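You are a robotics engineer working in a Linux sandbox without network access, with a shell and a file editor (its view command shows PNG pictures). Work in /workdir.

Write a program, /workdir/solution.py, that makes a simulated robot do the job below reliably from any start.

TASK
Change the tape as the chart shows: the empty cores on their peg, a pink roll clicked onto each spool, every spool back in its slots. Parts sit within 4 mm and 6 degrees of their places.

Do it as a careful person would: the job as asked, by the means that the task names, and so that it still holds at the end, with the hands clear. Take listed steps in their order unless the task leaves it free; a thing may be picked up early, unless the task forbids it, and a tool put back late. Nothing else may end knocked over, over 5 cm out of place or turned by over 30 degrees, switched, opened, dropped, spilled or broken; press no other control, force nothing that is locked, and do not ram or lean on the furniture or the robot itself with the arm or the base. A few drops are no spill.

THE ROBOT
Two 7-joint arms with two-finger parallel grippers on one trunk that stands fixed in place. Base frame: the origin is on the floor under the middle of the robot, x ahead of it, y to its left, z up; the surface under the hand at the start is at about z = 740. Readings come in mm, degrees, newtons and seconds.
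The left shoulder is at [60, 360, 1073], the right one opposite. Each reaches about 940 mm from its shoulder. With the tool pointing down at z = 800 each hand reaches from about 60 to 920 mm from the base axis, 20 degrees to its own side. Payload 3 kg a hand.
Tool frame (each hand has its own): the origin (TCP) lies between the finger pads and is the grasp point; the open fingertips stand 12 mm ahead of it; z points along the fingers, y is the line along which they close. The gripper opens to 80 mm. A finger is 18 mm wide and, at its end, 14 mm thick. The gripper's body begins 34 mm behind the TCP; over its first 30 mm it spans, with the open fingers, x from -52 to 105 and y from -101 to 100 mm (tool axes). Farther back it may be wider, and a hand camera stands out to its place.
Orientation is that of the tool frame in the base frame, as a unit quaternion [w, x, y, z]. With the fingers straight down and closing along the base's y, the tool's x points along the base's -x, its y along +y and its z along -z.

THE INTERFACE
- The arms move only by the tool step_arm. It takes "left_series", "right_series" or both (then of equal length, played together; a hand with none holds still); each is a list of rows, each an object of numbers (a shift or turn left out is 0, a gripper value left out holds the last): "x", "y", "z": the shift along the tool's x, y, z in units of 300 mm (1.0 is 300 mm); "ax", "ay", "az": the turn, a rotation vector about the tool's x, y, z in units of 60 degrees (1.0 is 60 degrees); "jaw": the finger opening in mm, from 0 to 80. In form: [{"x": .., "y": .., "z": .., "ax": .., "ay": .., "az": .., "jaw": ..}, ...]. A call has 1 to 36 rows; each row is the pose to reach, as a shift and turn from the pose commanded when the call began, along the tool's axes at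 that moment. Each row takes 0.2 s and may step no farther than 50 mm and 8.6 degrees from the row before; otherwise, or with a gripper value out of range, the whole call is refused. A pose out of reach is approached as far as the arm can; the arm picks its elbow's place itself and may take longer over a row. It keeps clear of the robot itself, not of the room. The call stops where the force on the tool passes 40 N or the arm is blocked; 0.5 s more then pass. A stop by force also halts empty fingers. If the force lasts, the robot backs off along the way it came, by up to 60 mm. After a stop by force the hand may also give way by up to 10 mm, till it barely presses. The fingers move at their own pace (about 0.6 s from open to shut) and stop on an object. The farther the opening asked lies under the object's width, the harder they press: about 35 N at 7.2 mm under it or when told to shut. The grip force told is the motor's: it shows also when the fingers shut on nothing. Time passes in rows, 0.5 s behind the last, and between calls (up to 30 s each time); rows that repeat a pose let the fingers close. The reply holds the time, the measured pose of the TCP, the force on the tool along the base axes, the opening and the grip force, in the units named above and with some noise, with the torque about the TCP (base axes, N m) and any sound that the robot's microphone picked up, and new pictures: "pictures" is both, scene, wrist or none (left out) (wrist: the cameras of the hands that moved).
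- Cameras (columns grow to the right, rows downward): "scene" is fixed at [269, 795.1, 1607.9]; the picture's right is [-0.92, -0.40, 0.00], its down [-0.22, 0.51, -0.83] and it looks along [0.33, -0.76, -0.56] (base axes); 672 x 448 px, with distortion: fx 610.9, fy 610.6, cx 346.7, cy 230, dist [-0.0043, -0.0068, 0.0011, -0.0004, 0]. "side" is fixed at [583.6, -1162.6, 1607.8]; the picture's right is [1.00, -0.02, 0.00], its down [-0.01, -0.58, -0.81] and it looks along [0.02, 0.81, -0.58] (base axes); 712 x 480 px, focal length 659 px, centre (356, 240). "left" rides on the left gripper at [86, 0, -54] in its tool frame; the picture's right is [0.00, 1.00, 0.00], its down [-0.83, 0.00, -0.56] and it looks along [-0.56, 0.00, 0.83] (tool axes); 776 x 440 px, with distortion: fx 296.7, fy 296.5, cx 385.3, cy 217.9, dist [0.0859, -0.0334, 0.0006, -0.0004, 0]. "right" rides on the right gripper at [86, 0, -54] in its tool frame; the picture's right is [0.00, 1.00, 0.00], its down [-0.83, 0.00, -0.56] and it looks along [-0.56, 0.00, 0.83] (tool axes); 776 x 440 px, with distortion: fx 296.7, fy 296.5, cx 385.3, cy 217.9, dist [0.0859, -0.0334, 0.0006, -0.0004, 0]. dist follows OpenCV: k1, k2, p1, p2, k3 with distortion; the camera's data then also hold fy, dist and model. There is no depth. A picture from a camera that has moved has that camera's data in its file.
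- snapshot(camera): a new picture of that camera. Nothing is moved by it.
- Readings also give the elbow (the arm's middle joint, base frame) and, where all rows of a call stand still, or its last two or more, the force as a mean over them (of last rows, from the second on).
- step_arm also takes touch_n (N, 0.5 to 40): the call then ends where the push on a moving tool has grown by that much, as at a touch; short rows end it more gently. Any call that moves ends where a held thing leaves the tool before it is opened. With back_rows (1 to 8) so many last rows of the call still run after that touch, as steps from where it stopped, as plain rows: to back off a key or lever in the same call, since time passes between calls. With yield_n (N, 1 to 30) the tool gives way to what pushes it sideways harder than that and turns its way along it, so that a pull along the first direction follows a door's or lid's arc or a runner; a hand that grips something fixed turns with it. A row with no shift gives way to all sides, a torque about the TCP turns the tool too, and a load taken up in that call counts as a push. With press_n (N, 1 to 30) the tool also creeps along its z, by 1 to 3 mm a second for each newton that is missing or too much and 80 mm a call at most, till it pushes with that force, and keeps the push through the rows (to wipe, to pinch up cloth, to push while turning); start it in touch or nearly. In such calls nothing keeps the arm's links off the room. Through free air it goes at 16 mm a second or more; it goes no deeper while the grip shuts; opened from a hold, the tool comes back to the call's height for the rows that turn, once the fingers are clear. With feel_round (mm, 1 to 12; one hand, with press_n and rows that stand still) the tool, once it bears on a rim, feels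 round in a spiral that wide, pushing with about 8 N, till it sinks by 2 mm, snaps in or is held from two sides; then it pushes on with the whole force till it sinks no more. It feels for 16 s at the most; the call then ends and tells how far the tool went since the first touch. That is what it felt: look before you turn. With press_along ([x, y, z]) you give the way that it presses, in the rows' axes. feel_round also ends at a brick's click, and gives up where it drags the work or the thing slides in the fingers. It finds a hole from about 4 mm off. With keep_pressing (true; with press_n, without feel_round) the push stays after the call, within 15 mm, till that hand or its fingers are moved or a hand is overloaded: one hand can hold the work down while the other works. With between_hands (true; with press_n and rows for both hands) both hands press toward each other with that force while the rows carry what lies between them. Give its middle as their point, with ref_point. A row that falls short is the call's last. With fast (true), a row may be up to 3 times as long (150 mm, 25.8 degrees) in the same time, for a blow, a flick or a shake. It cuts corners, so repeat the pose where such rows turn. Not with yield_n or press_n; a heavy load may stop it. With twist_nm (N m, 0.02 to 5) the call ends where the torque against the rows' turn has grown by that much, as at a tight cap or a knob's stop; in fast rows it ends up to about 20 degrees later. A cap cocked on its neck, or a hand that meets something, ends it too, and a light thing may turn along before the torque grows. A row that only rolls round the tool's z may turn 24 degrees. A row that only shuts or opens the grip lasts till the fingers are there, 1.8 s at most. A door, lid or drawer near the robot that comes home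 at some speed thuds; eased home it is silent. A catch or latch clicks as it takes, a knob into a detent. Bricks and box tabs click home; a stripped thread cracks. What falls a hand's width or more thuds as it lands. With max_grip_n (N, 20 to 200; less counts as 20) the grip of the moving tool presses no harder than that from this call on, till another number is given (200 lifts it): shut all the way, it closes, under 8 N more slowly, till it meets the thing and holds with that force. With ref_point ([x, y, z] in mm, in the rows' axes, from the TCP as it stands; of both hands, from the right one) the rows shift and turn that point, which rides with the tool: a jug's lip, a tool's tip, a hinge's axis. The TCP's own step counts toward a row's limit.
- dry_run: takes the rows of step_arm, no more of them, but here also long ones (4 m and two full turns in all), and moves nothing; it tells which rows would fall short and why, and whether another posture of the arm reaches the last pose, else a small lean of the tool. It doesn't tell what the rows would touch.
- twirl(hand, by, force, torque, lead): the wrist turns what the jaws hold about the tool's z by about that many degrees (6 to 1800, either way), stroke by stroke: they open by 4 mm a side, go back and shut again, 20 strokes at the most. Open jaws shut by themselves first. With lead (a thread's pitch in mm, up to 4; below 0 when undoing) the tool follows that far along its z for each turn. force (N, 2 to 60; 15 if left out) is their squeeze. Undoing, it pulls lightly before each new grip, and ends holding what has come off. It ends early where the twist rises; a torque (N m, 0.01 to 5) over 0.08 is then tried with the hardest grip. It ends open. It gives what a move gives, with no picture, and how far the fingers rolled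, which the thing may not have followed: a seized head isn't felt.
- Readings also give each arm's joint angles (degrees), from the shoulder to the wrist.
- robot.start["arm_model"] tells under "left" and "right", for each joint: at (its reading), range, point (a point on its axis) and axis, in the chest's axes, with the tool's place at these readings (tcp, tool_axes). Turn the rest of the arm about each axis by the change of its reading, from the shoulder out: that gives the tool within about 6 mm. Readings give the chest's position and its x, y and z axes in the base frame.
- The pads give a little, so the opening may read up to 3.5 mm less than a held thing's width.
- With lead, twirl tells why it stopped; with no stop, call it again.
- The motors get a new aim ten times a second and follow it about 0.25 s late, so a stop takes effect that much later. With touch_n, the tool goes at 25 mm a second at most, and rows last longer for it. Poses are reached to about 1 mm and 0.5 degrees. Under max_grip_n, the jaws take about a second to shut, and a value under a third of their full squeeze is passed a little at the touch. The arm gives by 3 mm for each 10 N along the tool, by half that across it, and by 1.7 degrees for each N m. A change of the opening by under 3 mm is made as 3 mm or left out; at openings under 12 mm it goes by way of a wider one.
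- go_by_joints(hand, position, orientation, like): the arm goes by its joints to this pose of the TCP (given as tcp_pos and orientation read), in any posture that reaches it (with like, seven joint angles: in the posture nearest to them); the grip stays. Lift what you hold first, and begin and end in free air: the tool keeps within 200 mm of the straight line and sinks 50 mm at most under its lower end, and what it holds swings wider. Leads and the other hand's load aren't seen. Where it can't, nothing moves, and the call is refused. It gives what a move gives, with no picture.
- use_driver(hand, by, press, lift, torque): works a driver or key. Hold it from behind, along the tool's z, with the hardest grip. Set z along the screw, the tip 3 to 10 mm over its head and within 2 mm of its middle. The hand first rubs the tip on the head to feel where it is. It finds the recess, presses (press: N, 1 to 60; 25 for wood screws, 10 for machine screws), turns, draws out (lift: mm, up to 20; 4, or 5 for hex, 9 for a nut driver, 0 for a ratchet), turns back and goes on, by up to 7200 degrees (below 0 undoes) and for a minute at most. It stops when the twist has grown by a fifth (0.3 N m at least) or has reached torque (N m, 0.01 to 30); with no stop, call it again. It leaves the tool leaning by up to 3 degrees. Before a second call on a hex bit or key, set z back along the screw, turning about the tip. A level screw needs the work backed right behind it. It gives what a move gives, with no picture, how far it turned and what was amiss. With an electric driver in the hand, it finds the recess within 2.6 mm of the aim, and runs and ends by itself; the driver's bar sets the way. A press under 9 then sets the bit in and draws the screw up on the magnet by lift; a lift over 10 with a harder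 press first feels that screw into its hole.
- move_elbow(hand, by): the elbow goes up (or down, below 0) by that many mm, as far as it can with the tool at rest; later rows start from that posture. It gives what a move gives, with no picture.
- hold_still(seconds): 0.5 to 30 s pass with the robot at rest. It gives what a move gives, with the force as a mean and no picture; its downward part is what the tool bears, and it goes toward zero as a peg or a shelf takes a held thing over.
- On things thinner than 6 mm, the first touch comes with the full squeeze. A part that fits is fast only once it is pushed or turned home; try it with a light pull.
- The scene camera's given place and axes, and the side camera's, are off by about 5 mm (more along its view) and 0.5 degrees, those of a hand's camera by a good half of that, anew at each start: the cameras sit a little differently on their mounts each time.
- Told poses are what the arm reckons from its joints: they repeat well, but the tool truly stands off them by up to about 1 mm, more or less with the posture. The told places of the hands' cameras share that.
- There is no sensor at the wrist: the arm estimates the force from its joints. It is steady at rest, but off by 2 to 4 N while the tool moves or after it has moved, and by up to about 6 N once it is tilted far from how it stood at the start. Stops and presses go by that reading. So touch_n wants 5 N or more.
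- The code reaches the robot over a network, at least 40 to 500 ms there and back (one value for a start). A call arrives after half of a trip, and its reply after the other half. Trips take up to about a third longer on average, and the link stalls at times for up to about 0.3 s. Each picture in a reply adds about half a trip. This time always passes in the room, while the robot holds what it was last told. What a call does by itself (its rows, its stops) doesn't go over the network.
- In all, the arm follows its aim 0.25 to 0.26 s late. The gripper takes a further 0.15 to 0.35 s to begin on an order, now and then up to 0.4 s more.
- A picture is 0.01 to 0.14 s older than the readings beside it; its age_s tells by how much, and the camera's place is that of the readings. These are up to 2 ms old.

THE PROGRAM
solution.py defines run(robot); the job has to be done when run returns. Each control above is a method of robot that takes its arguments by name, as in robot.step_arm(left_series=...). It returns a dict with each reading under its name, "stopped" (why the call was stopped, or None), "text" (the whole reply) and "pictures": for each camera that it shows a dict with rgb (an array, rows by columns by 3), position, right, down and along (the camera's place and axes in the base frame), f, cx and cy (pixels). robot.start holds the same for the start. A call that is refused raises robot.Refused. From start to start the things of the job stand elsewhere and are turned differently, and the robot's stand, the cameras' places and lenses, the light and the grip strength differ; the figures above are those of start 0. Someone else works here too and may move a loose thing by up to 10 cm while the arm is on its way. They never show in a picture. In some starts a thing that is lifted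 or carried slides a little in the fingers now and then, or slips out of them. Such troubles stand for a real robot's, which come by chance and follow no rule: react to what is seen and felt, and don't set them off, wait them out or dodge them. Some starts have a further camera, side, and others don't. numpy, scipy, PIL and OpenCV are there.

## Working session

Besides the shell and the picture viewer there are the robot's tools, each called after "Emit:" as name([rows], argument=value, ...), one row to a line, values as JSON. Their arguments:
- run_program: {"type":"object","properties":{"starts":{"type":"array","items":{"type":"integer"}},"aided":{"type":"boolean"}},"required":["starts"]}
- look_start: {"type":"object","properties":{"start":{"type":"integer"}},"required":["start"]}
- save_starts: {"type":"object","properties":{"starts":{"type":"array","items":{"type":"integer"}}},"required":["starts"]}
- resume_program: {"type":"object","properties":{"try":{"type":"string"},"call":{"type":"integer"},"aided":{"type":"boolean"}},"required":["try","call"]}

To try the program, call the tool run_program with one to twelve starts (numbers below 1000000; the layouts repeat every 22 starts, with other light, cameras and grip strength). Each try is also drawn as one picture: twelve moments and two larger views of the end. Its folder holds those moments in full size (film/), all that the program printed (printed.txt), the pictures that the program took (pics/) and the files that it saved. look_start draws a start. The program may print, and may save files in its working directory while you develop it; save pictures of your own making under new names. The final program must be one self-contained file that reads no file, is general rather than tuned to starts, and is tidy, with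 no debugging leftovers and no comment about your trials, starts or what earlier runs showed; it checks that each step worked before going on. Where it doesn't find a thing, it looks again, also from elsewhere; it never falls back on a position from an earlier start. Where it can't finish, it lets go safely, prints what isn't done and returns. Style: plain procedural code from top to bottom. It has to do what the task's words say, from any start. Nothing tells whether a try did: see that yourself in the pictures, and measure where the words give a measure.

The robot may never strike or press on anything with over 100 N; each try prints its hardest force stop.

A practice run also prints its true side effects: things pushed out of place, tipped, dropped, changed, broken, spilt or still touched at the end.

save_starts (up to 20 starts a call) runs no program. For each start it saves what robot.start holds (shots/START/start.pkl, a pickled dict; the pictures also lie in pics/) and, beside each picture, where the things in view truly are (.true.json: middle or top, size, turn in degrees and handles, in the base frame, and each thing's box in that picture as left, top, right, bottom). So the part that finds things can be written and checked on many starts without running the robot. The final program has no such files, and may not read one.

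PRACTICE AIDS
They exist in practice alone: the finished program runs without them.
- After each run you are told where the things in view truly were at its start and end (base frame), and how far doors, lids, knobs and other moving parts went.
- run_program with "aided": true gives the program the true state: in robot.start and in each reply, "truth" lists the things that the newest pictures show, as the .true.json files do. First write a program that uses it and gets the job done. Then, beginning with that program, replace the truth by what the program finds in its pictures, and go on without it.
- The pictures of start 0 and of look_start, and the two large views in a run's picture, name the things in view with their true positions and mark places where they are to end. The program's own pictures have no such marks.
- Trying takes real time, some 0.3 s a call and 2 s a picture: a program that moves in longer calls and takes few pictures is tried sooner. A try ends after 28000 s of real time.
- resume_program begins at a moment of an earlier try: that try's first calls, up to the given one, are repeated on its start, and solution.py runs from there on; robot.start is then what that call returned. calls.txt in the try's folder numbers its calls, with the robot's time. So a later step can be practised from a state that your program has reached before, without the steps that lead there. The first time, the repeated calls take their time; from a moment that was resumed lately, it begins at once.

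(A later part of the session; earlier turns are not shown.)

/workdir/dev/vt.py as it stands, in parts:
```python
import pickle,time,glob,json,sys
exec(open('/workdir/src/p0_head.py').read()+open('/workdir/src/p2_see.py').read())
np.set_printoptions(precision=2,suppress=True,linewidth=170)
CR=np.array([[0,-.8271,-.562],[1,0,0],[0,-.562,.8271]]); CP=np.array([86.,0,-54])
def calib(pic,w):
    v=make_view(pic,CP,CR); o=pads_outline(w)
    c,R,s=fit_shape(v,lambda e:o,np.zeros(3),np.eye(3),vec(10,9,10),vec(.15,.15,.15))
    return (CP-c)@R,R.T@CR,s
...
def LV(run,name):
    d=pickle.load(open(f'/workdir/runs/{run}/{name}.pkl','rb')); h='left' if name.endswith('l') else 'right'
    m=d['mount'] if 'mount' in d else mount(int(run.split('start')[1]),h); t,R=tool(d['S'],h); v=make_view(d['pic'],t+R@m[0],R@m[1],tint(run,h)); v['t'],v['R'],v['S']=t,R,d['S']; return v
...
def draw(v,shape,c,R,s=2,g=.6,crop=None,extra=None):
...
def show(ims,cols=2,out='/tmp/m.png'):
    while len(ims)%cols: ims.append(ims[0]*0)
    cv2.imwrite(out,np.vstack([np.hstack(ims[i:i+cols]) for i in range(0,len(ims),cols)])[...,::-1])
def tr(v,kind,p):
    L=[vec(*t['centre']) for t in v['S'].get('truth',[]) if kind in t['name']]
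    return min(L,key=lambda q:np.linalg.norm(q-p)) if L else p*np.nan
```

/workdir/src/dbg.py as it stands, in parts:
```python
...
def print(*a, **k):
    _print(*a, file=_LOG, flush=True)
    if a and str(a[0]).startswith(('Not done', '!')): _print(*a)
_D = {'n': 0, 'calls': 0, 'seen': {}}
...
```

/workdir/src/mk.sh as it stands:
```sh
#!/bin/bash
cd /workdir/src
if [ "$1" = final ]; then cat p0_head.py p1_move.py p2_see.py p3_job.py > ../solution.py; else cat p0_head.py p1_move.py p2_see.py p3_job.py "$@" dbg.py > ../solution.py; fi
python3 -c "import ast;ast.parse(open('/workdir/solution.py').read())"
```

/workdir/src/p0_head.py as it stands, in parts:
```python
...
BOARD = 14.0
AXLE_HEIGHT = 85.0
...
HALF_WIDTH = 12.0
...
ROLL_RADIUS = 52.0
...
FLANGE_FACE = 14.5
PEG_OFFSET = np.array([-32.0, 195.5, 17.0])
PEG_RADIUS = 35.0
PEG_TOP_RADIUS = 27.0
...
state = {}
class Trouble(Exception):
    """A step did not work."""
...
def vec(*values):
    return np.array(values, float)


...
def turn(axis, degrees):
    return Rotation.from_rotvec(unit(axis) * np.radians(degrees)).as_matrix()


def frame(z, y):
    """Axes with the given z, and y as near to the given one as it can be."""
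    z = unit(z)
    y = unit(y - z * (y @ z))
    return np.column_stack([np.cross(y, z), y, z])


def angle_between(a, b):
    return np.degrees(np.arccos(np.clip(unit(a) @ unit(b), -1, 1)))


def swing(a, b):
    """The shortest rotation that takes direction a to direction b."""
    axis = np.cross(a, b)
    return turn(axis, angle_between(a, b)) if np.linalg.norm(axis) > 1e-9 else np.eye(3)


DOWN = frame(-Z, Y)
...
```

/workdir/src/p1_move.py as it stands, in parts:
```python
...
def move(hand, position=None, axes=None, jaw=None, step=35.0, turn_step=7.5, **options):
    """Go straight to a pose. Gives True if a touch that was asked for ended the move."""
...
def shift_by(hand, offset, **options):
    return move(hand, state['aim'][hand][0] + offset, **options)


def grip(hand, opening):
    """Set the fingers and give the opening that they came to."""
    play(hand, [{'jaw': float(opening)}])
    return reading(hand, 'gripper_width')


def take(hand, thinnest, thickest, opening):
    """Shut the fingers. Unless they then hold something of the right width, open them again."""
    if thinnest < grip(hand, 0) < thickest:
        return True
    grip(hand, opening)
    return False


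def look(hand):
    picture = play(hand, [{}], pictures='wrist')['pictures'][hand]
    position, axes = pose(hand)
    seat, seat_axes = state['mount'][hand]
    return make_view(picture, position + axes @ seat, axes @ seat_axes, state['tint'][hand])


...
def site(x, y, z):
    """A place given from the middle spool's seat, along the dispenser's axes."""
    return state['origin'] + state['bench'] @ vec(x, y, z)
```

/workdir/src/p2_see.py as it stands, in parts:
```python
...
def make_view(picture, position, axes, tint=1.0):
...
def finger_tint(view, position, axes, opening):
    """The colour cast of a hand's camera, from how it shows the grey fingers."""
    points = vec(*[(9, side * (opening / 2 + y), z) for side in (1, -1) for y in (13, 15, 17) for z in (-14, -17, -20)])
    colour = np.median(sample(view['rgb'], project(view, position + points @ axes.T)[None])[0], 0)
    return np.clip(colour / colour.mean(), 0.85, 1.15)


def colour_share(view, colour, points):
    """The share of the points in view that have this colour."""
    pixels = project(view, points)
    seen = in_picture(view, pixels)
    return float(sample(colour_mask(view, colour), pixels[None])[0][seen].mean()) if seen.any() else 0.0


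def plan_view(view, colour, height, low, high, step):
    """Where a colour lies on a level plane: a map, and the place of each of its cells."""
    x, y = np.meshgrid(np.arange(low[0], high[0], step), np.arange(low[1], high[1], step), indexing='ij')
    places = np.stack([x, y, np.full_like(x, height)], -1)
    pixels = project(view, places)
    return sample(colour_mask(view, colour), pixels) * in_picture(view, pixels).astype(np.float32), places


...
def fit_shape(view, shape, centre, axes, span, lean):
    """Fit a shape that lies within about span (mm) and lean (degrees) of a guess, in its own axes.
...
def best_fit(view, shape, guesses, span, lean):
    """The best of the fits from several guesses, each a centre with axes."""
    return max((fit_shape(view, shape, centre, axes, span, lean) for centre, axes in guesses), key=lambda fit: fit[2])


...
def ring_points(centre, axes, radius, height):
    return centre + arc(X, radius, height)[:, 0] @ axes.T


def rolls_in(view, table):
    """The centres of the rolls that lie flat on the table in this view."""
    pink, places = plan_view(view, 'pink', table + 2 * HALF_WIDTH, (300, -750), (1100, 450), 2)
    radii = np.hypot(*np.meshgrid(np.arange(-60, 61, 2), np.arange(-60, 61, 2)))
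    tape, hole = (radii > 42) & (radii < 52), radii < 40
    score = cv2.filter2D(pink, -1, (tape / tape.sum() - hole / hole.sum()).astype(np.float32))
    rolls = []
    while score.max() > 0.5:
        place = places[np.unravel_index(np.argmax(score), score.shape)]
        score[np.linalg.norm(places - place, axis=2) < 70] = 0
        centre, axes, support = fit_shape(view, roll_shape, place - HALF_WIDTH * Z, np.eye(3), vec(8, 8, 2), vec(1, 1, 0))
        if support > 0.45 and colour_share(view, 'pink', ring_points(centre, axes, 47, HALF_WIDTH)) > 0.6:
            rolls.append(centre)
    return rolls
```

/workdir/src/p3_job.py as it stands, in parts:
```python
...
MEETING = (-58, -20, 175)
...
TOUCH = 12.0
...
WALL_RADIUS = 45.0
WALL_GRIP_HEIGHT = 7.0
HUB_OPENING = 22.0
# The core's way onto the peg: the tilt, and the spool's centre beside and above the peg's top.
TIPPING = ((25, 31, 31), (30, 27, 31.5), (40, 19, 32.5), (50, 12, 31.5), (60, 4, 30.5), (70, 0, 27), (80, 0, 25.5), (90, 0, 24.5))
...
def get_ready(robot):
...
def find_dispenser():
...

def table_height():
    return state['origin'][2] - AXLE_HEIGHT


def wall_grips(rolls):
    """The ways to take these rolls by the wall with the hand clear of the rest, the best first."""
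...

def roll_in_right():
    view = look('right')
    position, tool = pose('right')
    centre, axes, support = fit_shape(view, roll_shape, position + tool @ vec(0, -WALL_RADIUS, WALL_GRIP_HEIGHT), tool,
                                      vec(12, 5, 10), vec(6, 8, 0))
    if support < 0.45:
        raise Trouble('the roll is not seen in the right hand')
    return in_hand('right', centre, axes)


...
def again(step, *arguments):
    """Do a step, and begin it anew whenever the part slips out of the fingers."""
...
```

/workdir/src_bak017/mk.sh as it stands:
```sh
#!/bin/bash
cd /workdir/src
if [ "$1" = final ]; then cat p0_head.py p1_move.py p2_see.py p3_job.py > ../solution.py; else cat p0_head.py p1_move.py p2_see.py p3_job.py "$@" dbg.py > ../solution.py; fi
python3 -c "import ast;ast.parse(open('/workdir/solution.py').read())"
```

View /tmp/m.png

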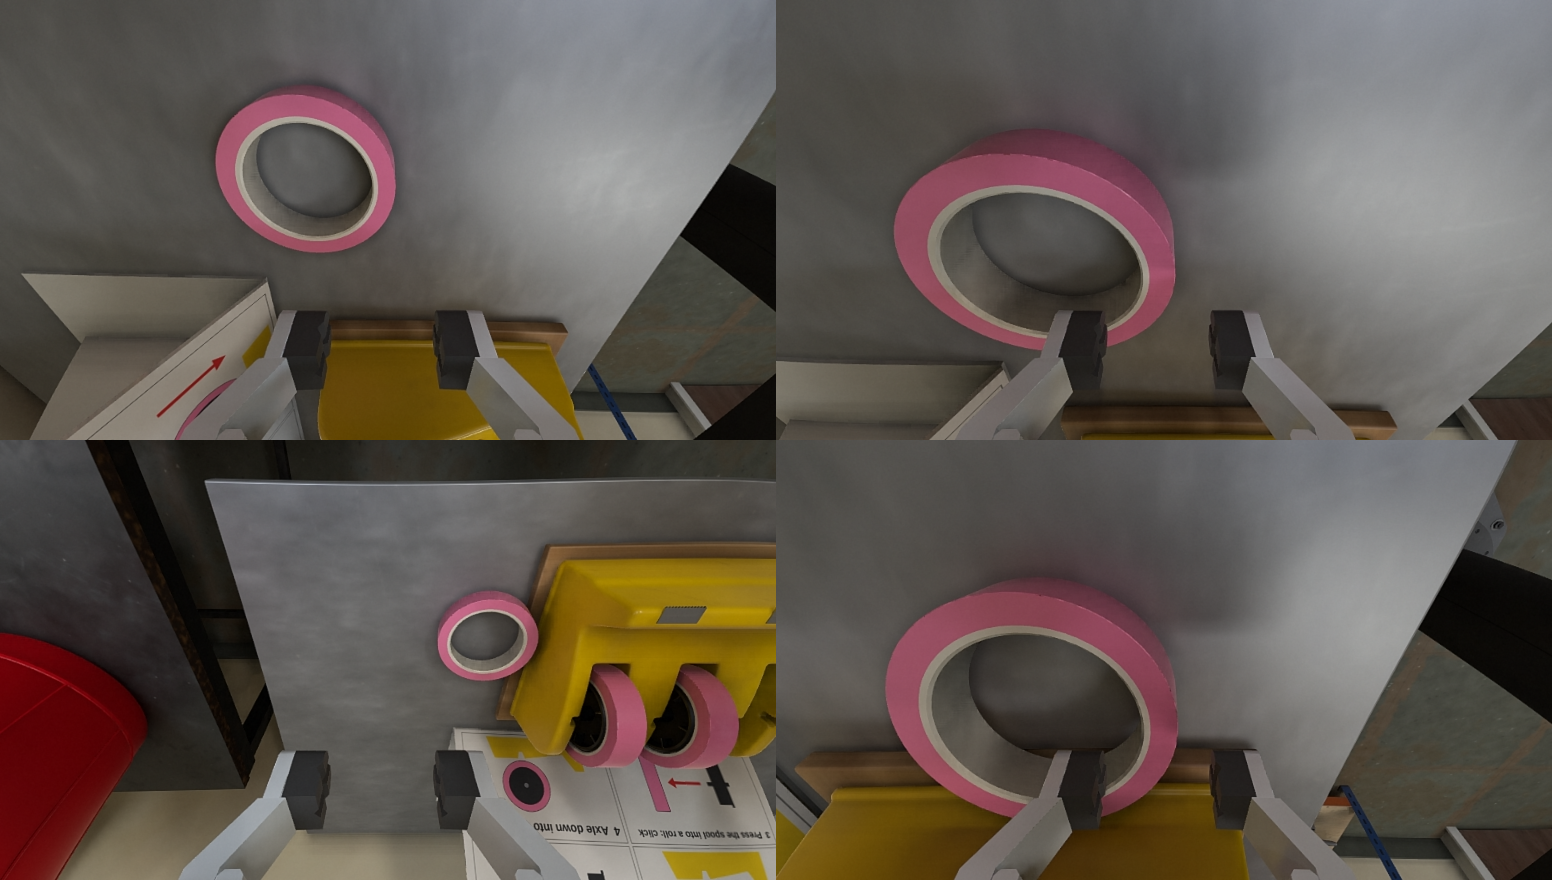

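```bash
cd /workdir; python3 - <<'E'
import glob,re
for d in sorted(glob.glob('runs/0*')):
    f=glob.glob(d+'/log.txt') or glob.glob(d+'/printed.txt')
    if not f: continue
    L=[l for l in open(f[0]).read().split('\n') if l.startswith('#')]
    for i,l in enumerate(L):
        if 'left the tool' in l:
            m=re.match(r'#(\d+) (\d+) (\w) (\S+) \[(.*?)\]',l); r=re.search(r'stopped in row (\d+)',l)
            p=re.match(r'#(\d+) (\d+) (\w) (\S+) \[(.*?)\]',L[i-1])
            nx=next((k for k in L[i+1:] if ' look ' in k),'')
            if m: print(d[5:],m[4][-28:],m[5],'row',r and r[1],'| prev',p and (p[4][-20:],p[5]),'|',nx.split('look')[-1][:90])
E
```

```text
013_start4 lift_out/shift_by/move 706.9   1.4 906.5 row 4 | prev ('lift_out/grip', '707.3   1.5 868. ') |  spool [708, 1, 825] t90 
013_start6 lift_out/shift_by/move 707.9  79.3 914.5 row 5 | prev ('lift_out/grip', '707.6  79.6 866.6') |  core [708, 77, 824] t90 
013_start7 lift_out/shift_by/move 707.8   1.7 920.6 row 5 | prev ('lift_out/grip', '708.3   1.2 865.5') |  spool [708, 1, 825] t90 | core [708, -3, 824] t90 
013_start8 pick_roll/shift_by/move  694.  -235.9  823.  row 3 | prev ('pick_roll/grip', ' 694.6 -235.9  765.7') |   
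014_start10 pick_roll/shift_by/move  545.1 -369.   832.6 row 4 | prev ('again/pick_roll/grip', ' 545.6 -368.5  765.9') |  roll [587, -369, 752] t0 
014_start4 pick_roll/shift_by/move  772.  -377.5  839.7 row 5 | prev ('again/pick_roll/grip', ' 772.  -377.5  767. ') |  roll [808, -378, 752] t0 
014_start6 slide_roll_on/move  650.4 -209.7 1045.3 row 9 | prev ('k_roll/shift_by/move', ' 742.  -213.4  885.3') |  roll [679, -185, 752] t0 
014_start7 pick_roll/shift_by/move  537.8 -213.8  874.1 row 6 | prev ('again/pick_roll/grip', ' 538.1 -214.2  765.6') |  roll [526, -199, 752] t0 
014_start7 slide_roll_on/move  649.3 -209.2 1045.2 row 9 | prev ('k_roll/shift_by/move', ' 481.5 -199.1  885.3') |  roll [673, -215, 752] t0 | dispenser [676, 62, 797] t0 
017_start12 lift_out/shift_by/move 709.1  79.4 905.3 row 4 | prev ('again/lift_out/grip', '708.6  79.5 859.6') |  core [708, 77, 824] t90 | spool [709, -2, 825] t90 | roll [709, -2, 825] t90 
017_start12 lift_out/shift_by/move 708.2  78.9 908.3 row 5 | prev ('again/lift_out/grip', '708.7  78.9 860.3') |  spool [709, 77, 825] t90 | core [708, 74, 824] t90 
017_start12 pick_roll/shift_by/move  517.8 -235.4  846.2 row 6 | prev ('spool/pick_roll/grip', ' 518.  -235.4  758.9') |  spool [649, -20, 1000] t90 | roll [565, -226, 752] t0 
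017_start14 nto_spool/slide_roll_on/move  619.5 -213.9  946.3 row 4 | prev ('k_roll/shift_by/move', ' 599.  -217.2  879.4') |  roll [660, -239, 752] t0 
017_start15 lift_out/shift_by/move 706.9  80.1 921.3 row 6 | prev ('again/lift_out/grip', '708.   79.  859.3') |  spool [708, 79, 825] t90 | core [708, 77, 824] t90 
017_start16 pick_roll/shift_by/move  580.6 -274.6  879.5 row 7 | prev ('spool/pick_roll/grip', ' 581.  -275.4  758.9') |  roll [625, -271, 752] t0 
017_start16 lift_out/shift_by/move 712.1  28.4 903.1 row 4 | prev ('again/lift_out/grip', '712.5  28.2 860.6') |  spool [708, 29, 825] t90 | core [708, 29, 824] t90 
017_start6 pick_roll/shift_by/move  553.9 -306.8  817.4 row 4 | prev ('spool/pick_roll/grip', ' 553.8 -307.3  759.9') |  roll [598, -307, 752] t0 
017_start6 lift_out/shift_by/move 708.1  79.8 911.2 row 5 | prev ('again/lift_out/grip', '708.1  79.9 860.6') |   
019_start101 lift_out/shift_by/move 707.2 -76.4 929.  row 6 | prev ('lift_out/take/grip', '707.  -76.  859.5') |  core [708, -82, 824] t90 
```

```bash
cd /workdir; python3 - <<'E'
import glob,re,numpy as np
R={}
for d in sorted(glob.glob('runs/01[79]*')):
    L=open(d+'/log.txt').read().split('\n'); who='';z=0
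    for l in L:
        if l.startswith('#'):
            if ' look ' in l: who=l.split()[4]
            else:
                m=re.match(r'#\d+ \d+ r \S+ \[(.*?)\]',l)
                if m: z=float(m[1].split()[2])
        m=re.search(r'fit roll_shape .*sup (\S+) err \[(.*?)\]',l)
        if m and ('pick_roll' in who or 'find_rolls' in who): R.setdefault('far' if z>900 else 'mid' if z>830 else 'near',[]).append([float(m[1])]+[float(x) for x in m[2].split()])
np.set_printoptions(precision=2,suppress=True)
for k,v in R.items():
    v=np.array(v); print(k,len(v),'mean',v.mean(0),'sd',v.std(0),'min',v.min(0),'max',v.max(0),'sup pct',np.percentile(v[:,0],[5,25,50]))
E
cat runs/018_start101/pics/270_right.json | head -c 700
```

```text
far 71 mean [ 0.77  0.4  -0.2  -0.93] sd [0.09 0.87 1.53 0.83] min [ 0.58 -1.6  -5.   -2.9 ] max [0.92 2.1  1.9  0.6 ] sup pct [0.65 0.71 0.75]
mid 61 mean [ 0.91  0.27  0.51 -0.41] sd [0.11 0.66 1.09 0.53] min [ 0.59 -1.   -3.1  -1.6 ] max [0.99 2.3  2.1  1.2 ] sup pct [0.64 0.87 0.97]
near 43 mean [ 0.88  0.05  0.83 -0.21] sd [0.1  0.7  0.9  0.45] min [ 0.51 -3.   -1.9  -1.8 ] max [0.99 2.1  2.5  1.  ] sup pct [0.62 0.9  0.91]
{"position": [612.1, -261.8, 851.2], "right": [-1.0, -0.0016, -0.0009], "down": [-0.0018, 0.8282, 0.5605], "along": [-0.0002, 0.5605, -0.8282], "f": 296.7, "cx": 385.3, "cy": 217.9, "fy": 296.5, "dist": [0.0859, -0.0334, 0.0006, -0.0004, 0], "model": "radial", "age_s": 0.047}
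```

```bash
cd /workdir/src; python3 - <<'E'
def rep(a,b,n=1):
    global s
    assert s.count(a)==n,(a,s.count(a))
    s=s.replace(a,b)
s=open('p2_see.py').read()
i=s.index('def rolls_in(view, table):')
s=s[:i]+'''def propped_poses(view, place, table):
    """How a roll may rest on or against something, if its upper face is seen toward this place."""
    eye = view['position']
    for tilt, lift in ((0, BOARD), (0, 2 * HALF_WIDTH), (9, 0), (19, 0), (30, 0)):
        top = table + lift + 2 * HALF_WIDTH * np.cos(np.radians(tilt)) + ROLL_RADIUS * np.sin(np.radians(tilt))
        for bearing in range(0, 360, 45) if tilt else (0,):
            axes = turn(turn(Z, bearing) @ X, tilt)
            yield eye + (place - eye) * (top - eye[2]) / (place[2] - eye[2]) - HALF_WIDTH * axes[:, 2], axes


def rolls_in(view, table):
    """The centres and axes of the rolls that lie on the table in this view."""
    pink, places = plan_view(view, 'pink', table + 2 * HALF_WIDTH, (300, -750), (1100, 450), 2)
    radii = np.hypot(*np.meshgrid(np.arange(-60, 61, 2), np.arange(-60, 61, 2)))
    tape, hole = (radii > 42) & (radii < 52), radii < 40
    score = cv2.filter2D(pink, -1, (tape / tape.sum() - hole / hole.sum()).astype(np.float32))
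    rolls = []
    while score.max() > 0.35:
        place = places[np.unravel_index(np.argmax(score), score.shape)]
        score[np.linalg.norm(places - place, axis=2) < 70] = 0
        fit = fit_shape(view, roll_shape, place - HALF_WIDTH * Z, np.eye(3), vec(8, 8, 2), vec(1, 1, 0))
        if fit[2] < 0.7:
            propped = best_fit(view, roll_shape, propped_poses(view, place, table), vec(8, 8, 3), vec(5, 5, 0))
            fit = propped if propped[2] > fit[2] + 0.1 else fit
        centre, axes, support = fit
        if support > 0.45 and colour_share(view, 'pink', ring_points(centre, axes, 47, HALF_WIDTH)) > 0.6:
            rolls.append((centre, axes))
    return rolls
'''
open('p2_see.py','w').write(s)
E
cat > /workdir/dev/t8.py <<'E'
from vt import *
import time
def PV(run,n,h='right'):
    D=f'/workdir/runs/{run}/pics/'
    def load(f):
        j=json.load(open(f[:-3]+'json')); j['rgb']=cv2.imread(f)[...,::-1]; return j
    first=load(sorted(glob.glob(D+f'*_{h}.png'))[0]); m=calib(first,80); T=finger_tint(make_view(first,m[0],m[1]),np.zeros(3),np.eye(3),80)
    p=load(D+f'{n}_{h}.png'); A=np.column_stack([p['right'],p['down'],p['along']]); R=A@CR.T; t=vec(*p['position'])-R@CP
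    return make_view(p,t+R@m[0],R@m[1],T)
if __name__=='__main__':
    ims=[]
    for n in (265,267,270,255):
        v=PV('018_start101',n); t=time.time(); r=rolls_in(v,740); print(n,[(c,angle_between(a[:,2],Z),a[:,2]) for c,a in r],time.time()-t)
        ims.append(draw(v,roll_shape,*r[0],s=1))
    show(ims)
    for run in sorted(glob.glob('/workdir/runs/01[79]*')):
        for f in sorted(glob.glob(run+'/v*_r.pkl')):
            if 'pick_roll' not in pickle.load(open(f,'rb'))['who']: continue
            v=LV(run.split('/')[-1],f.split('/')[-1][:-4]); t=time.time(); r=rolls_in(v,740); t=time.time()-t
            for c,a in r:
                e=c-tr(v,'roll',c); k=angle_between(a[:,2],Z)
                if k>2.5 or np.abs(e).max()>3.5 or t>3: print(f[14:],c,e,'tilt %.1f t %.1f'%(k,t))
E
cd /workdir/dev; time python3 t8.py
```

```text
265 [(array([ 654.94, -174.68,  759.44]), np.float64(8.672078596146058), array([ 0.01, -0.15,  0.99]))] 21.193910360336304
267 [(array([ 656.08, -175.24,  759.3 ]), np.float64(8.394245965926139), array([ 0.  , -0.15,  0.99]))] 6.7039289474487305
270 [(array([ 656.59, -174.53,  759.2 ]), np.float64(8.394950888920624), array([ 0.  , -0.15,  0.99]))] 10.11296272277832
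255 [(array([ 768.51, -284.1 ,  751.85]), np.float64(0.2646625787574438), array([0., 0., 1.]))] 0.6481337547302246
017_start11/v013_r.pkl [ 711.77 -357.39  752.24] [ 0.77 -0.39  0.24] tilt 0.5 t 10.1
017_start11/v013_r.pkl [ 601.18 -209.71  751.47] [ 1.18  0.29 -0.53] tilt 0.6 t 10.1
017_start11/v013_r.pkl [ 825.74 -223.97  751.62] [ 1.74 -0.97 -0.38] tilt 0.5 t 10.1
017_start11/v033_r.pkl [ 711.95 -357.27  752.44] [ 0.95 -0.27  0.44] tilt 0.4 t 7.7
017_start11/v033_r.pkl [ 825.62 -223.62  751.78] [ 1.62 -0.62 -0.22] tilt 0.6 t 7.7
017_start11/v034_r.pkl [ 711.19 -355.01  752.57] [0.19 1.99 0.57] tilt 0.4 t 6.2
017_start11/v034_r.pkl [ 824.04 -221.57  753.17] [0.04 1.43 1.17] tilt 0.2 t 6.2
017_start11/v035_r.pkl [ 711.35 -355.29  752.51] [0.35 1.71 0.51] tilt 0.3 t 6.0
017_start11/v035_r.pkl [ 825.5  -220.79  752.65] [1.5  2.21 0.65] tilt 0.4 t 6.0
017_start11/v053_r.pkl [ 825.21 -224.09  751.8 ] [ 1.21 -1.09 -0.2 ] tilt 0.5 t 18.0
017_start12/v013_r.pkl [ 757.86 -233.19  750.7 ] [ 0.86 -0.19 -1.3 ] tilt 0.2 t 6.7
017_start12/v013_r.pkl [ 605.25 -364.99  751.03] [ 0.25  0.01 -0.97] tilt 0.3 t 6.7
017_start12/v013_r.pkl [ 619.47 -220.85  751.04] [ 0.47  0.15 -0.96] tilt 0.4 t 6.7
017_start12/v017_r.pkl [ 605.28 -363.73  751.59] [ 0.28  1.27 -0.41] tilt 0.2 t 4.7
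017_start12/v017_r.pkl [ 757.76 -231.99  751.46] [ 0.76  1.01 -0.54] tilt 0.1 t 4.7
017_start12/v017_r.pkl [ 563.18 -234.55  751.42] [ 0.18  1.45 -0.58] tilt 0.2 t 4.7
017_start12/v018_r.pkl [ 605.11 -363.61  751.69] [ 0.11  1.39 -0.31] tilt 0.0 t 11.1
017_start12/v018_r.pkl [ 562.98 -234.38  751.51] [-0.02  1.62 -0.49] tilt 0.2 t 11.1
017_start12/v018_r.pkl [ 750.55 -241.16  760.06] [-6.45 -8.16  8.06] tilt 4.9 t 11.1
017_start12/v036_r.pkl [ 757.79 -232.75  750.89] [ 0.79  0.25 -1.11] tilt 0.1 t 6.6
017_start12/v036_r.pkl [ 563.18 -235.02  751.32] [ 0.18  0.98 -0.68] tilt 0.2 t 6.6
017_start12/v058_r.pkl [ 563.48 -235.19  751.61] [ 0.48  0.81 -0.39] tilt 0.3 t 12.9
017_start12/v061_r.pkl [ 564.75 -225.16  751.34] [-0.25  0.84 -0.66] tilt 0.4 t 13.6
017_start13/v013_r.pkl [ 618.78 -349.98  751.58] [-0.22  0.02 -0.42] tilt 0.2 t 3.4
017_start13/v013_r.pkl [ 602.39 -210.43  751.6 ] [-0.61  0.57 -0.4 ] tilt 0.4 t 3.4
017_start13/v013_r.pkl [ 768.27 -285.54  750.72] [ 0.27  0.46 -1.28] tilt 0.4 t 3.4
017_start13/v014_r.pkl [ 618.79 -350.2   751.59] [-0.21 -0.2  -0.41] tilt 0.1 t 7.2
017_start13/v014_r.pkl [ 768.2  -285.74  750.81] [ 0.2   0.26 -1.19] tilt 0.1 t 7.2
017_start13/v014_r.pkl [ 602.5  -210.5   750.77] [-0.5   0.5  -1.23] tilt 0.1 t 7.2
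017_start13/v015_r.pkl [ 697.7  -381.1   751.67] [ 0.7  -0.1  -0.33] tilt 0.4 t 3.4
017_start13/v015_r.pkl [ 768.77 -284.92  750.76] [ 0.77  1.08 -1.24] tilt 0.3 t 3.4
017_start13/v015_r.pkl [ 602.53 -210.02  751.02] [-0.47  0.98 -0.98] tilt 0.1 t 3.4
017_start13/v016_r.pkl [ 602.26 -210.46  751.63] [-0.74  0.54 -0.37] tilt 0.5 t 3.4
017_start13/v016_r.pkl [ 697.1  -381.1   751.39] [ 0.1  -0.1  -0.61] tilt 0.0 t 3.4
017_start13/v016_r.pkl [ 767.92 -285.59  750.68] [-0.08  0.41 -1.32] tilt 0.4 t 3.4
017_start13/v038_r.pkl [ 697.41 -380.99  751.81] [ 0.41  0.01 -0.19] tilt 0.0 t 3.3
017_start13/v056_r.pkl [ 768.1  -286.69  750.69] [ 0.1  -0.69 -1.31] tilt 0.2 t 9.2
017_start14/v013_r.pkl [ 687.96 -381.33  751.76] [ 0.96 -0.33 -0.24] tilt 0.3 t 3.1
017_start14/v013_r.pkl [ 645.16 -217.94  751.33] [ 1.16  0.06 -0.67] tilt 0.5 t 3.1
017_start14/v013_r.pkl [ 838.65 -293.23  751.17] [ 1.65 -1.23 -0.83] tilt 0.3 t 3.1
017_start14/v014_r.pkl [ 688.11 -380.16  751.98] [ 1.11  0.84 -0.02] tilt 0.3 t 3.4
017_start14/v014_r.pkl [ 838.64 -291.83  752.15] [1.64 0.17 0.15] tilt 0.2 t 3.4
017_start14/v014_r.pkl [ 645.26 -216.69  751.44] [ 1.26  1.31 -0.56] tilt 0.3 t 3.4
017_start14/v033_r.pkl [ 644.78 -217.76  751.29] [ 0.78  0.24 -0.71] tilt 0.4 t 3.3
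017_start14/v033_r.pkl [ 838.34 -292.95  751.04] [ 1.34 -0.95 -0.96] tilt 0.2 t 3.3
017_start14/v036_r.pkl [ 661.39 -238.9   751.86] [ 1.39  0.1  -0.14] tilt 0.5 t 3.5
017_start14/v036_r.pkl [ 839.02 -292.82  751.75] [ 2.02 -0.82 -0.25] tilt 0.3 t 3.5
017_start14/v056_r.pkl [ 837.93 -293.04  751.22] [ 0.93 -1.04 -0.78] tilt 0.2 t 11.2
017_start14/v059_r.pkl [ 751.73 -288.61  751.25] [ 1.73 -0.61 -0.75] tilt 0.5 t 7.2
017_start15/v013_r.pkl [ 605.27 -216.59  750.53] [-0.73 -0.59 -1.47] tilt 0.2 t 3.7
017_start15/v013_r.pkl [ 778.83 -346.4   750.22] [-1.17 -1.4  -1.78] tilt 0.0 t 3.7
017_start15/v013_r.pkl [ 799.58 -220.24  749.66] [-0.42 -1.24 -2.34] tilt 0.1 t 3.7
017_start15/v014_r.pkl [ 780.26 -344.73  751.34] [ 0.26  0.27 -0.66] tilt 0.3 t 4.4
017_start15/v014_r.pkl [ 800.67 -218.95  750.99] [ 0.67  0.05 -1.01] tilt 0.3 t 4.4
017_start15/v014_r.pkl [ 606.93 -215.66  750.7 ] [ 0.93  0.34 -1.3 ] tilt 0.4 t 4.4
017_start15/v015_r.pkl [ 779.88 -344.32  751.49] [-0.12  0.68 -0.51] tilt 0.3 t 3.9
017_start15/v015_r.pkl [ 605.66 -214.09  750.29] [-0.34  1.91 -1.71] tilt 0.3 t 3.9
017_start15/v033_r.pkl [ 605.24 -216.56  750.64] [-0.76 -0.56 -1.36] tilt 0.2 t 3.8
017_start15/v033_r.pkl [ 799.62 -220.24  749.61] [-0.38 -1.24 -2.39] tilt 0.1 t 3.8
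017_start15/v054_r.pkl [ 799.15 -220.24  749.75] [-0.85 -1.24 -2.25] tilt 0.0 t 17.1
017_start16/v013_r.pkl [ 770.38 -284.69  751.44] [ 1.38 -4.69 -0.56] tilt 0.1 t 0.3
017_start16/v014_r.pkl [ 603.31 -414.94  751.85] [ 0.31 -0.94 -0.15] tilt 0.3 t 4.0
017_start16/v014_r.pkl [ 771.25 -283.09  752.13] [ 2.25 -3.09  0.13] tilt 0.3 t 4.0
017_start16/v014_r.pkl [ 627.59 -276.09  751.8 ] [ 1.59 -1.09 -0.2 ] tilt 0.3 t 4.0
017_start16/v033_r.pkl [ 770.81 -285.05  751.27] [ 1.81 -5.05 -0.73] tilt 0.3 t 0.3
017_start16/v036_r.pkl [ 770.28 -284.82  751.36] [ 1.28 -4.82 -0.64] tilt 0.2 t 0.4
017_start16/v057_r.pkl [ 770.36 -284.8   751.4 ] [ 1.36 -4.8  -0.6 ] tilt 0.1 t 13.5
017_start16/v058_r.pkl [ 769.83 -281.86  751.84] [ 0.83 -1.86 -0.16] tilt 0.5 t 4.5
017_start6/v057_r.pkl [ 787.64 -212.39  752.22] [0.64 1.61 0.22] tilt 0.5 t 8.4
017_start7/v013_r.pkl [ 649.91 -360.3   751.04] [-0.09 -0.3  -0.96] tilt 0.2 t 6.2
017_start7/v013_r.pkl [ 581.78 -214.77  751.07] [-0.22  0.23 -0.93] tilt 0.3 t 6.2
017_start7/v013_r.pkl [ 828.52 -287.5   749.43] [ 0.52  0.5  -2.57] tilt 0.0 t 6.2
017_start7/v015_r.pkl [ 650.51 -359.47  751.89] [ 0.51  0.53 -0.11] tilt 0.3 t 7.3
017_start7/v015_r.pkl [ 583.06 -211.38  749.42] [ 1.06  3.62 -2.58] tilt 0.7 t 7.3
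017_start7/v015_r.pkl [ 829.25 -286.38  751.35] [ 1.25  1.62 -0.65] tilt 0.4 t 7.3
017_start7/v033_r.pkl [ 581.68 -214.26  751.62] [-0.32  0.74 -0.38] tilt 0.3 t 5.6
017_start7/v033_r.pkl [ 828.31 -287.22  749.74] [ 0.31  0.78 -2.26] tilt 0.0 t 5.6
017_start7/v053_r.pkl [ 828.33 -286.91  749.31] [ 0.33  1.09 -2.69] tilt 0.1 t 19.5
019_start101/v014_r.pkl [ 618.33 -349.55  750.75] [-0.67  0.45 -1.25] tilt 0.1 t 15.8
019_start101/v014_r.pkl [ 601.89 -209.62  751.21] [-1.11  1.38 -0.79] tilt 0.3 t 15.8
019_start101/v014_r.pkl [ 767.71 -285.06  750.05] [-0.29  0.94 -1.95] tilt 0.3 t 15.8
019_start101/v015_r.pkl [ 618.67 -349.46  751.21] [-0.33  0.54 -0.79] tilt 0.2 t 14.5
019_start101/v015_r.pkl [ 767.79 -284.59  750.44] [-0.21  1.41 -1.56] tilt 0.3 t 14.5
019_start101/v015_r.pkl [ 602.   -209.99  750.45] [-1.    1.01 -1.55] tilt 0.2 t 14.5
019_start101/v016_r.pkl [ 693.99 -377.73  751.35] [-0.01  1.27 -0.65] tilt 0.2 t 6.6
019_start101/v016_r.pkl [ 768.77 -283.42  750.46] [ 0.77  2.58 -1.54] tilt 0.1 t 6.6
019_start101/v016_r.pkl [ 602.7  -215.83  755.25] [-0.3  -4.83  3.25] tilt 1.0 t 6.6
019_start101/v017_r.pkl [ 692.99 -378.04  750.03] [-1.01  0.96 -1.97] tilt 0.2 t 6.7
019_start101/v017_r.pkl [ 767.23 -284.48  749.67] [-0.77  1.52 -2.33] tilt 0.2 t 6.7
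019_start101/v017_r.pkl [ 601.39 -209.28  751.07] [-1.61  1.72 -0.93] tilt 0.5 t 6.7
019_start101/v018_r.pkl [ 693.51 -378.27  751.22] [-0.49  0.73 -0.78] tilt 0.1 t 13.2
019_start101/v018_r.pkl [ 767.58 -284.96  750.65] [-0.42  1.04 -1.35] tilt 0.2 t 13.2
019_start101/v019_r.pkl [ 693.56 -377.92  751.5 ] [-0.44  1.08 -0.5 ] tilt 0.2 t 6.6
019_start101/v019_r.pkl [ 768.63 -283.55  750.18] [ 0.63  2.45 -1.82] tilt 0.2 t 6.6
019_start101/v037_r.pkl [ 601.35 -209.41  751.  ] [-1.65  1.59 -1.  ] tilt 0.3 t 6.2
019_start101/v037_r.pkl [ 767.33 -284.48  749.59] [-0.67  1.52 -2.41] tilt 0.3 t 6.2
019_start101/v057_r.pkl [ 601.81 -209.15  751.07] [-1.19  1.85 -0.93] tilt 0.3 t 18.5
real	6m59.907s
user	6m33.896s
sys	0m3.531s
```

View /tmp/m.png

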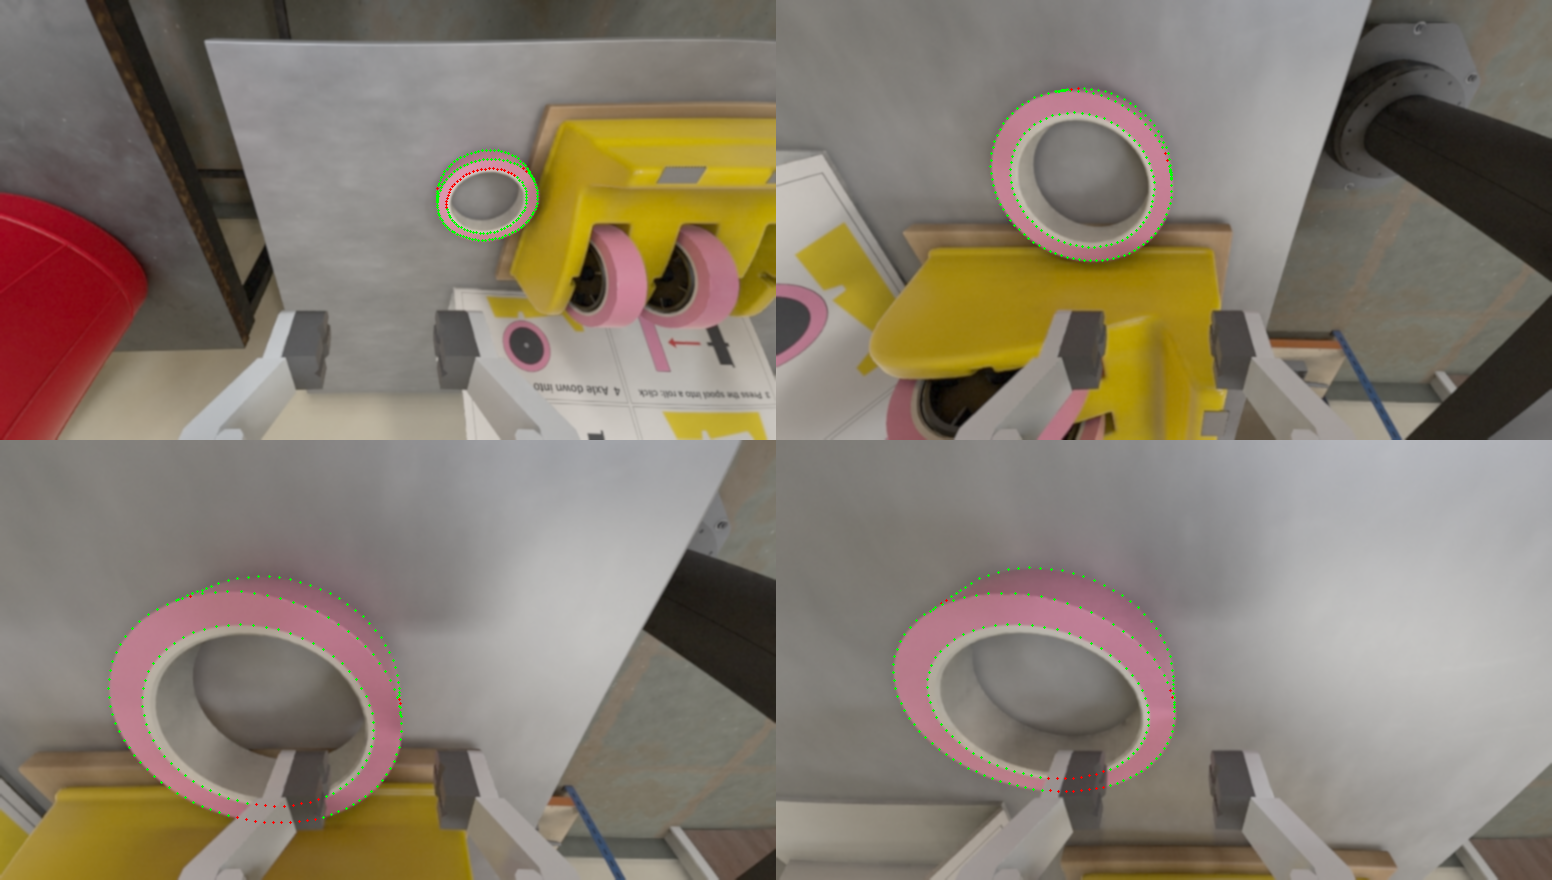

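```bash
cd /workdir/src; python3 - <<'E'
def rep(a,b,n=1):
    global s
    assert s.count(a)==n,(a,s.count(a))
    s=s.replace(a,b)
s=open('p2_see.py').read()
rep('''def propped_poses(view, place, table):''','''def propped_poses(view, place):''')
rep('''    for tilt, lift in ((0, BOARD), (0, 2 * HALF_WIDTH), (9, 0), (19, 0), (30, 0)):
        top = table + lift + 2''','''    for tilt, lift in ((0, BOARD), (0, 2 * HALF_WIDTH), (9, 0), (19, 0), (30, 0)):
        top = table_height() + lift + 2''')
rep("range(0, 360, 45) if tilt","range(0, 360, 60) if tilt")
i=s.index('def rolls_in(view, table):')
s=s[:i]+'''def is_roll(view, centre, axes, support):
    return support > 0.45 and colour_share(view, 'pink', ring_points(centre, axes, 47, HALF_WIDTH)) > 0.6


def rolls_in(view):
    """The centres and axes of the rolls that lie on the table in this view."""
    pink, places = plan_view(view, 'pink', table_height() + 2 * HALF_WIDTH, (300, -750), (1100, 450), 2)
    radii = np.hypot(*np.meshgrid(np.arange(-60, 61, 2), np.arange(-60, 61, 2)))
    tape, hole = (radii > 42) & (radii < 52), radii < 40
    score = cv2.filter2D(pink, -1, (tape / tape.sum() - hole / hole.sum()).astype(np.float32))
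    along, across, _ = np.moveaxis((places - state['origin']) @ state['bench'], 2, 0)
    score[(along > BODY_BOX[0][0]) & (across > BODY_BOX[0][1])] = 0
    rolls = []
    while score.max() > 0.35:
        place = places[np.unravel_index(np.argmax(score), score.shape)]
        score[np.linalg.norm(places - place, axis=2) < 60] = 0
        fit = fit_shape(view, roll_shape, place - HALF_WIDTH * Z, np.eye(3), vec(8, 8, 2), vec(1, 1, 0))
        if fit[2] < 0.62:
            propped = best_fit(view, roll_shape, propped_poses(view, place), vec(8, 8, 3), vec(5, 5, 0))
            fit = propped if propped[2] > fit[2] + 0.1 else fit
        if is_roll(view, *fit):
            rolls.append(fit[:2])
    return rolls
'''
open('p2_see.py','w').write(s)

s=open('p0_head.py').read()
rep('''PEG_OFFSET = np.array([-32.0, 195.5, 17.0])
''','''# Places on the dispenser, counted from the middle spool's seat. A box is given by two corners.
BODY_BOX = np.array([[-133.0, -112.0, -85.0], [72.0, 112.0, 28.0]])
BOARD_BOX = np.array([[-150.0, -132.0, -85.0], [86.0, 255.0, -71.0]])
PEG_OFFSET = np.array([-32.0, 195.5, 17.0])
''')
open('p0_head.py','w').write(s)

s=open('p1_move.py').read()
s+='''

def table_height():
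    return state['origin'][2] - AXLE_HEIGHT
'''
open('p1_move.py','w').write(s)

s=open('p3_job.py').read()
i=s.index('def table_height():'); j=s.index('def roll_in_right():')
s=s[:i]+'''def hand_points(opening):
    """Points on the fingers and on the near face of the gripper's body, in the tool frame."""
    fingers = [(x, side * (opening / 2 + y), z) for x in (-9, 9) for side in (1, -1) for y in (0, 14) for z in (12, 0, -12)]
    body = [(x, y, -34) for x in (-52, 0, 52, 105) for y in range(-100, 101, 25)]
    return vec(*fingers, *body)


def room_for(points, rolls):
    """How far points keep from the table, the dispenser and these rolls; below zero if they are inside."""
    gaps = [points[:, 2] - table_height()]
    for low, high in (BODY_BOX, BOARD_BOX):
        local = (points - state['origin']) @ state['bench']
        gaps.append(np.maximum(low - local, local - high).max(1))
    for centre, axes in rolls:
        local = (points - centre) @ axes
        gaps.append(np.maximum(np.abs(np.hypot(local[:, 0], local[:, 1]) - WALL_RADIUS) - 7, np.abs(local[:, 2]) - HALF_WIDTH))
    return np.min(gaps)


def wall_grip(roll, yaw, height=WALL_GRIP_HEIGHT):
    """The pose of a hand that has one finger in a roll's bore and one outside."""
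    centre, axes = roll
    tool = swing(Z, axes[:, 2]) @ state['bench'] @ turn(Z, yaw) @ DOWN
    return centre + tool @ vec(0, WALL_RADIUS, -height), tool


def best_wall_grip(rolls):
    """The roll to take, an upper one first, and the hand's turn that leaves room around it."""
    ways = []
    for roll in rolls:
        for yaw in range(0, 131, 10):
            position, tool = wall_grip(roll, yaw)
            room = room_for(position + hand_points(WALL_OPENING) @ tool.T, [other for other in rolls if other is not roll])
            raised = max(0, roll[0][2] - table_height() - HALF_WIDTH - 4)
            ways.append((abs(yaw - 90) + 20 * max(0, 5 - room) - 30 * raised, roll, yaw))
    return min(ways, key=lambda way: way[0])[1:]


def find_rolls():
    for place in ((-140, -290, 175), (-20, -290, 150), (-200, -180, 175), (-140, -400, 175)):
        move('right', site(*place), state['bench'] @ DOWN, jaw=WALL_OPENING)
        rolls = rolls_in(look('right'))
        if rolls:
            return rolls
    raise Trouble('no pink roll is found on the table')


def pick_roll():
    for _ in range(6):
        roll, yaw = best_wall_grip(find_rolls())
        for height in (120, 45):
            move('right', *wall_grip(roll, yaw, height))
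            view = look('right')
            fit = fit_shape(view, roll_shape, *roll, vec(8, 8, 3), vec(2, 2, 0))
            if not is_roll(view, *fit):
                break
            roll = fit[:2]
        else:
            move('right', *wall_grip(roll, yaw, 30))
            if not move('right', *wall_grip(roll, yaw), step=5, touch_n=TOUCH) and take('right', 12, 17, WALL_OPENING):
                shift_by('right', 120 * Z, step=20)
                return
        move('right', state['aim']['right'][0] * vec(1, 1, 0) + (table_height() + 150) * Z)
    raise Trouble('no roll could be picked up')


'''+s[j:]
rep('''WALL_GRIP_HEIGHT = 7.0
''','''WALL_GRIP_HEIGHT = 7.0
WALL_OPENING = 36.0
''')
open('p3_job.py','w').write(s)
E
cat > /workdir/dev/t9.py <<'E'
from t8 import *
exec(open('/workdir/src/p1_move.py').read()+open('/workdir/src/p3_job.py').read())
state.update(origin=vec(708,0,825),bench=np.eye(3))
for n in (265,):
    v=PV('018_start101',n); t=time.time(); r=rolls_in(v); print(n,[(c,angle_between(a[:,2],Z)) for c,a in r],time.time()-t, best_wall_grip(r)[1])
for run in sorted(glob.glob('/workdir/runs/01[79]*')):
    out=[]
    for f in sorted(glob.glob(run+'/v*_r.pkl')):
        d=pickle.load(open(f,'rb'))
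        if 'find_rolls' not in d['who']: continue
        state.update(origin=vec(708,-50*('t16' in run),825))
        v=LV(run.split('/')[-1],f.split('/')[-1][:-4]); t=time.time(); r=rolls_in(v); t=time.time()-t
        nt=sum('roll' in q['name'] and q['centre'][2]<780 for q in v['S']['truth'])
        out.append('%d/%d e%.0f t%.1f y%d'%(len(r),nt,max([np.abs(c-tr(v,'roll',c)).max() for c,a in r]+[0]),t,best_wall_grip(r)[1] if r else -1))
    print(run[-11:],' | '.join(out))
E
cd /workdir/dev; time python3 t9.py
```

```text
Traceback (most recent call last):
  File "/workdir/dev/t9.py", line 5, in <module>
    v=PV('018_start101',n); t=time.time(); r=rolls_in(v); print(n,[(c,angle_between(a[:,2],Z)) for c,a in r],time.time()-t, best_wall_grip(r)[1])
                                             ~~~~~~~~^^^
  File "<string>", line 405, in rolls_in
NameError: name 'table_height' is not defined

real	0m2.602s
user	0m1.636s
sys	0m0.509s
```

```bash
cd /workdir/dev; sed -i "s|exec(open('/workdir/src/p0_head.py').read()+open('/workdir/src/p2_see.py').read())|exec(''.join(open('/workdir/src/'+f).read() for f in ('p0_head.py','p1_move.py','p2_see.py','p3_job.py')))|" vt.py; sed -i '2d' t9.py; time python3 t9.py
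```

```text
265 [(array([ 654.94, -174.68,  759.44]), np.float64(8.672078596146058))] 4.030407428741455 90
017_start11 3/3 e2 t4.5 y90 | 2/2 e2 t4.8 y90 | 1/1 e1 t4.9 y90
017_start12 3/3 e1 t5.1 y90 | 3/3 e2 t0.7 y90 | 2/2 e1 t0.5 y90 | 1/1 e1 t0.3 y90 | 1/1 e1 t0.3 y90
017_start13 3/3 e1 t5.4 y90 | 3/3 e1 t5.2 y90 | 2/2 e1 t0.5 y90 | 1/1 e1 t0.3 y90
017_start14 3/3 e2 t0.6 y90 | 2/2 e1 t0.4 y90 | 2/2 e2 t0.4 y90 | 1/1 e1 t0.3 y90 | 1/1 e2 t0.3 y90
017_start15 3/3 e2 t0.5 y90 | 2/2 e2 t0.4 y90 | 1/1 e2 t0.3 y90
017_start16 3/3 e5 t0.5 y90 | 2/2 e5 t0.4 y90 | 2/2 e5 t0.4 y90 | 1/1 e5 t0.3 y90
/017_start6 3/3 e1 t0.6 y90 | 2/2 e1 t0.4 y90 | 2/2 e1 t0.4 y90 | 1/1 e2 t0.3 y90
/017_start7 3/3 e3 t0.5 y90 | 2/2 e2 t0.4 y90 | 1/1 e3 t0.2 y90
19_start101 3/3 e2 t5.1 y90 | 3/3 e2 t5.0 y90 | 2/2 e2 t0.4 y90 | 1/1 e2 t0.3 y90
real	1m2.156s
user	0m58.720s
sys	0m2.217s
```

```bash
cd /workdir/src; cat > /tmp/drop.py <<'E'

def run(robot):
    get_ready(robot); find_dispenser()
    rng = np.random.default_rng(int(robot.start['right_tcp_pos'][0] * 10) + int(robot.start['pictures']['right']['rgb'].sum()))
    bench = state['bench']; spool = site(*MEETING)
    try:
        for k in range(9):
            again(pick_roll)
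            p, A = state['aim']['right']; q, B = spool + bench @ vec(0, -190, 45), bench @ turn(X, 45) @ turn(Z, 45) @ DOWN
            f = rng.uniform(0.5, 1.0)
            try:
                move('right', p + f * (q - p), A @ Rotation.from_rotvec(f * Rotation.from_matrix(A.T @ B).as_rotvec()).as_matrix())
            except Slip: print('! slip')
            grip('right', 20); grip('right', 36); robot.hold_still(seconds=2)
            move('right', site(-140, -290, 200), DOWN); look('right')
            print('! f%.2f' % f, ' | '.join('%s t%d' % ([int(v) for v in t['centre']], t['tilt']) for t in _D['T'] if 'roll' in t['name']))
    except Trouble as t:
        print('!', t)
E
./mk.sh /tmp/drop.py
```

```text
(no output)
```

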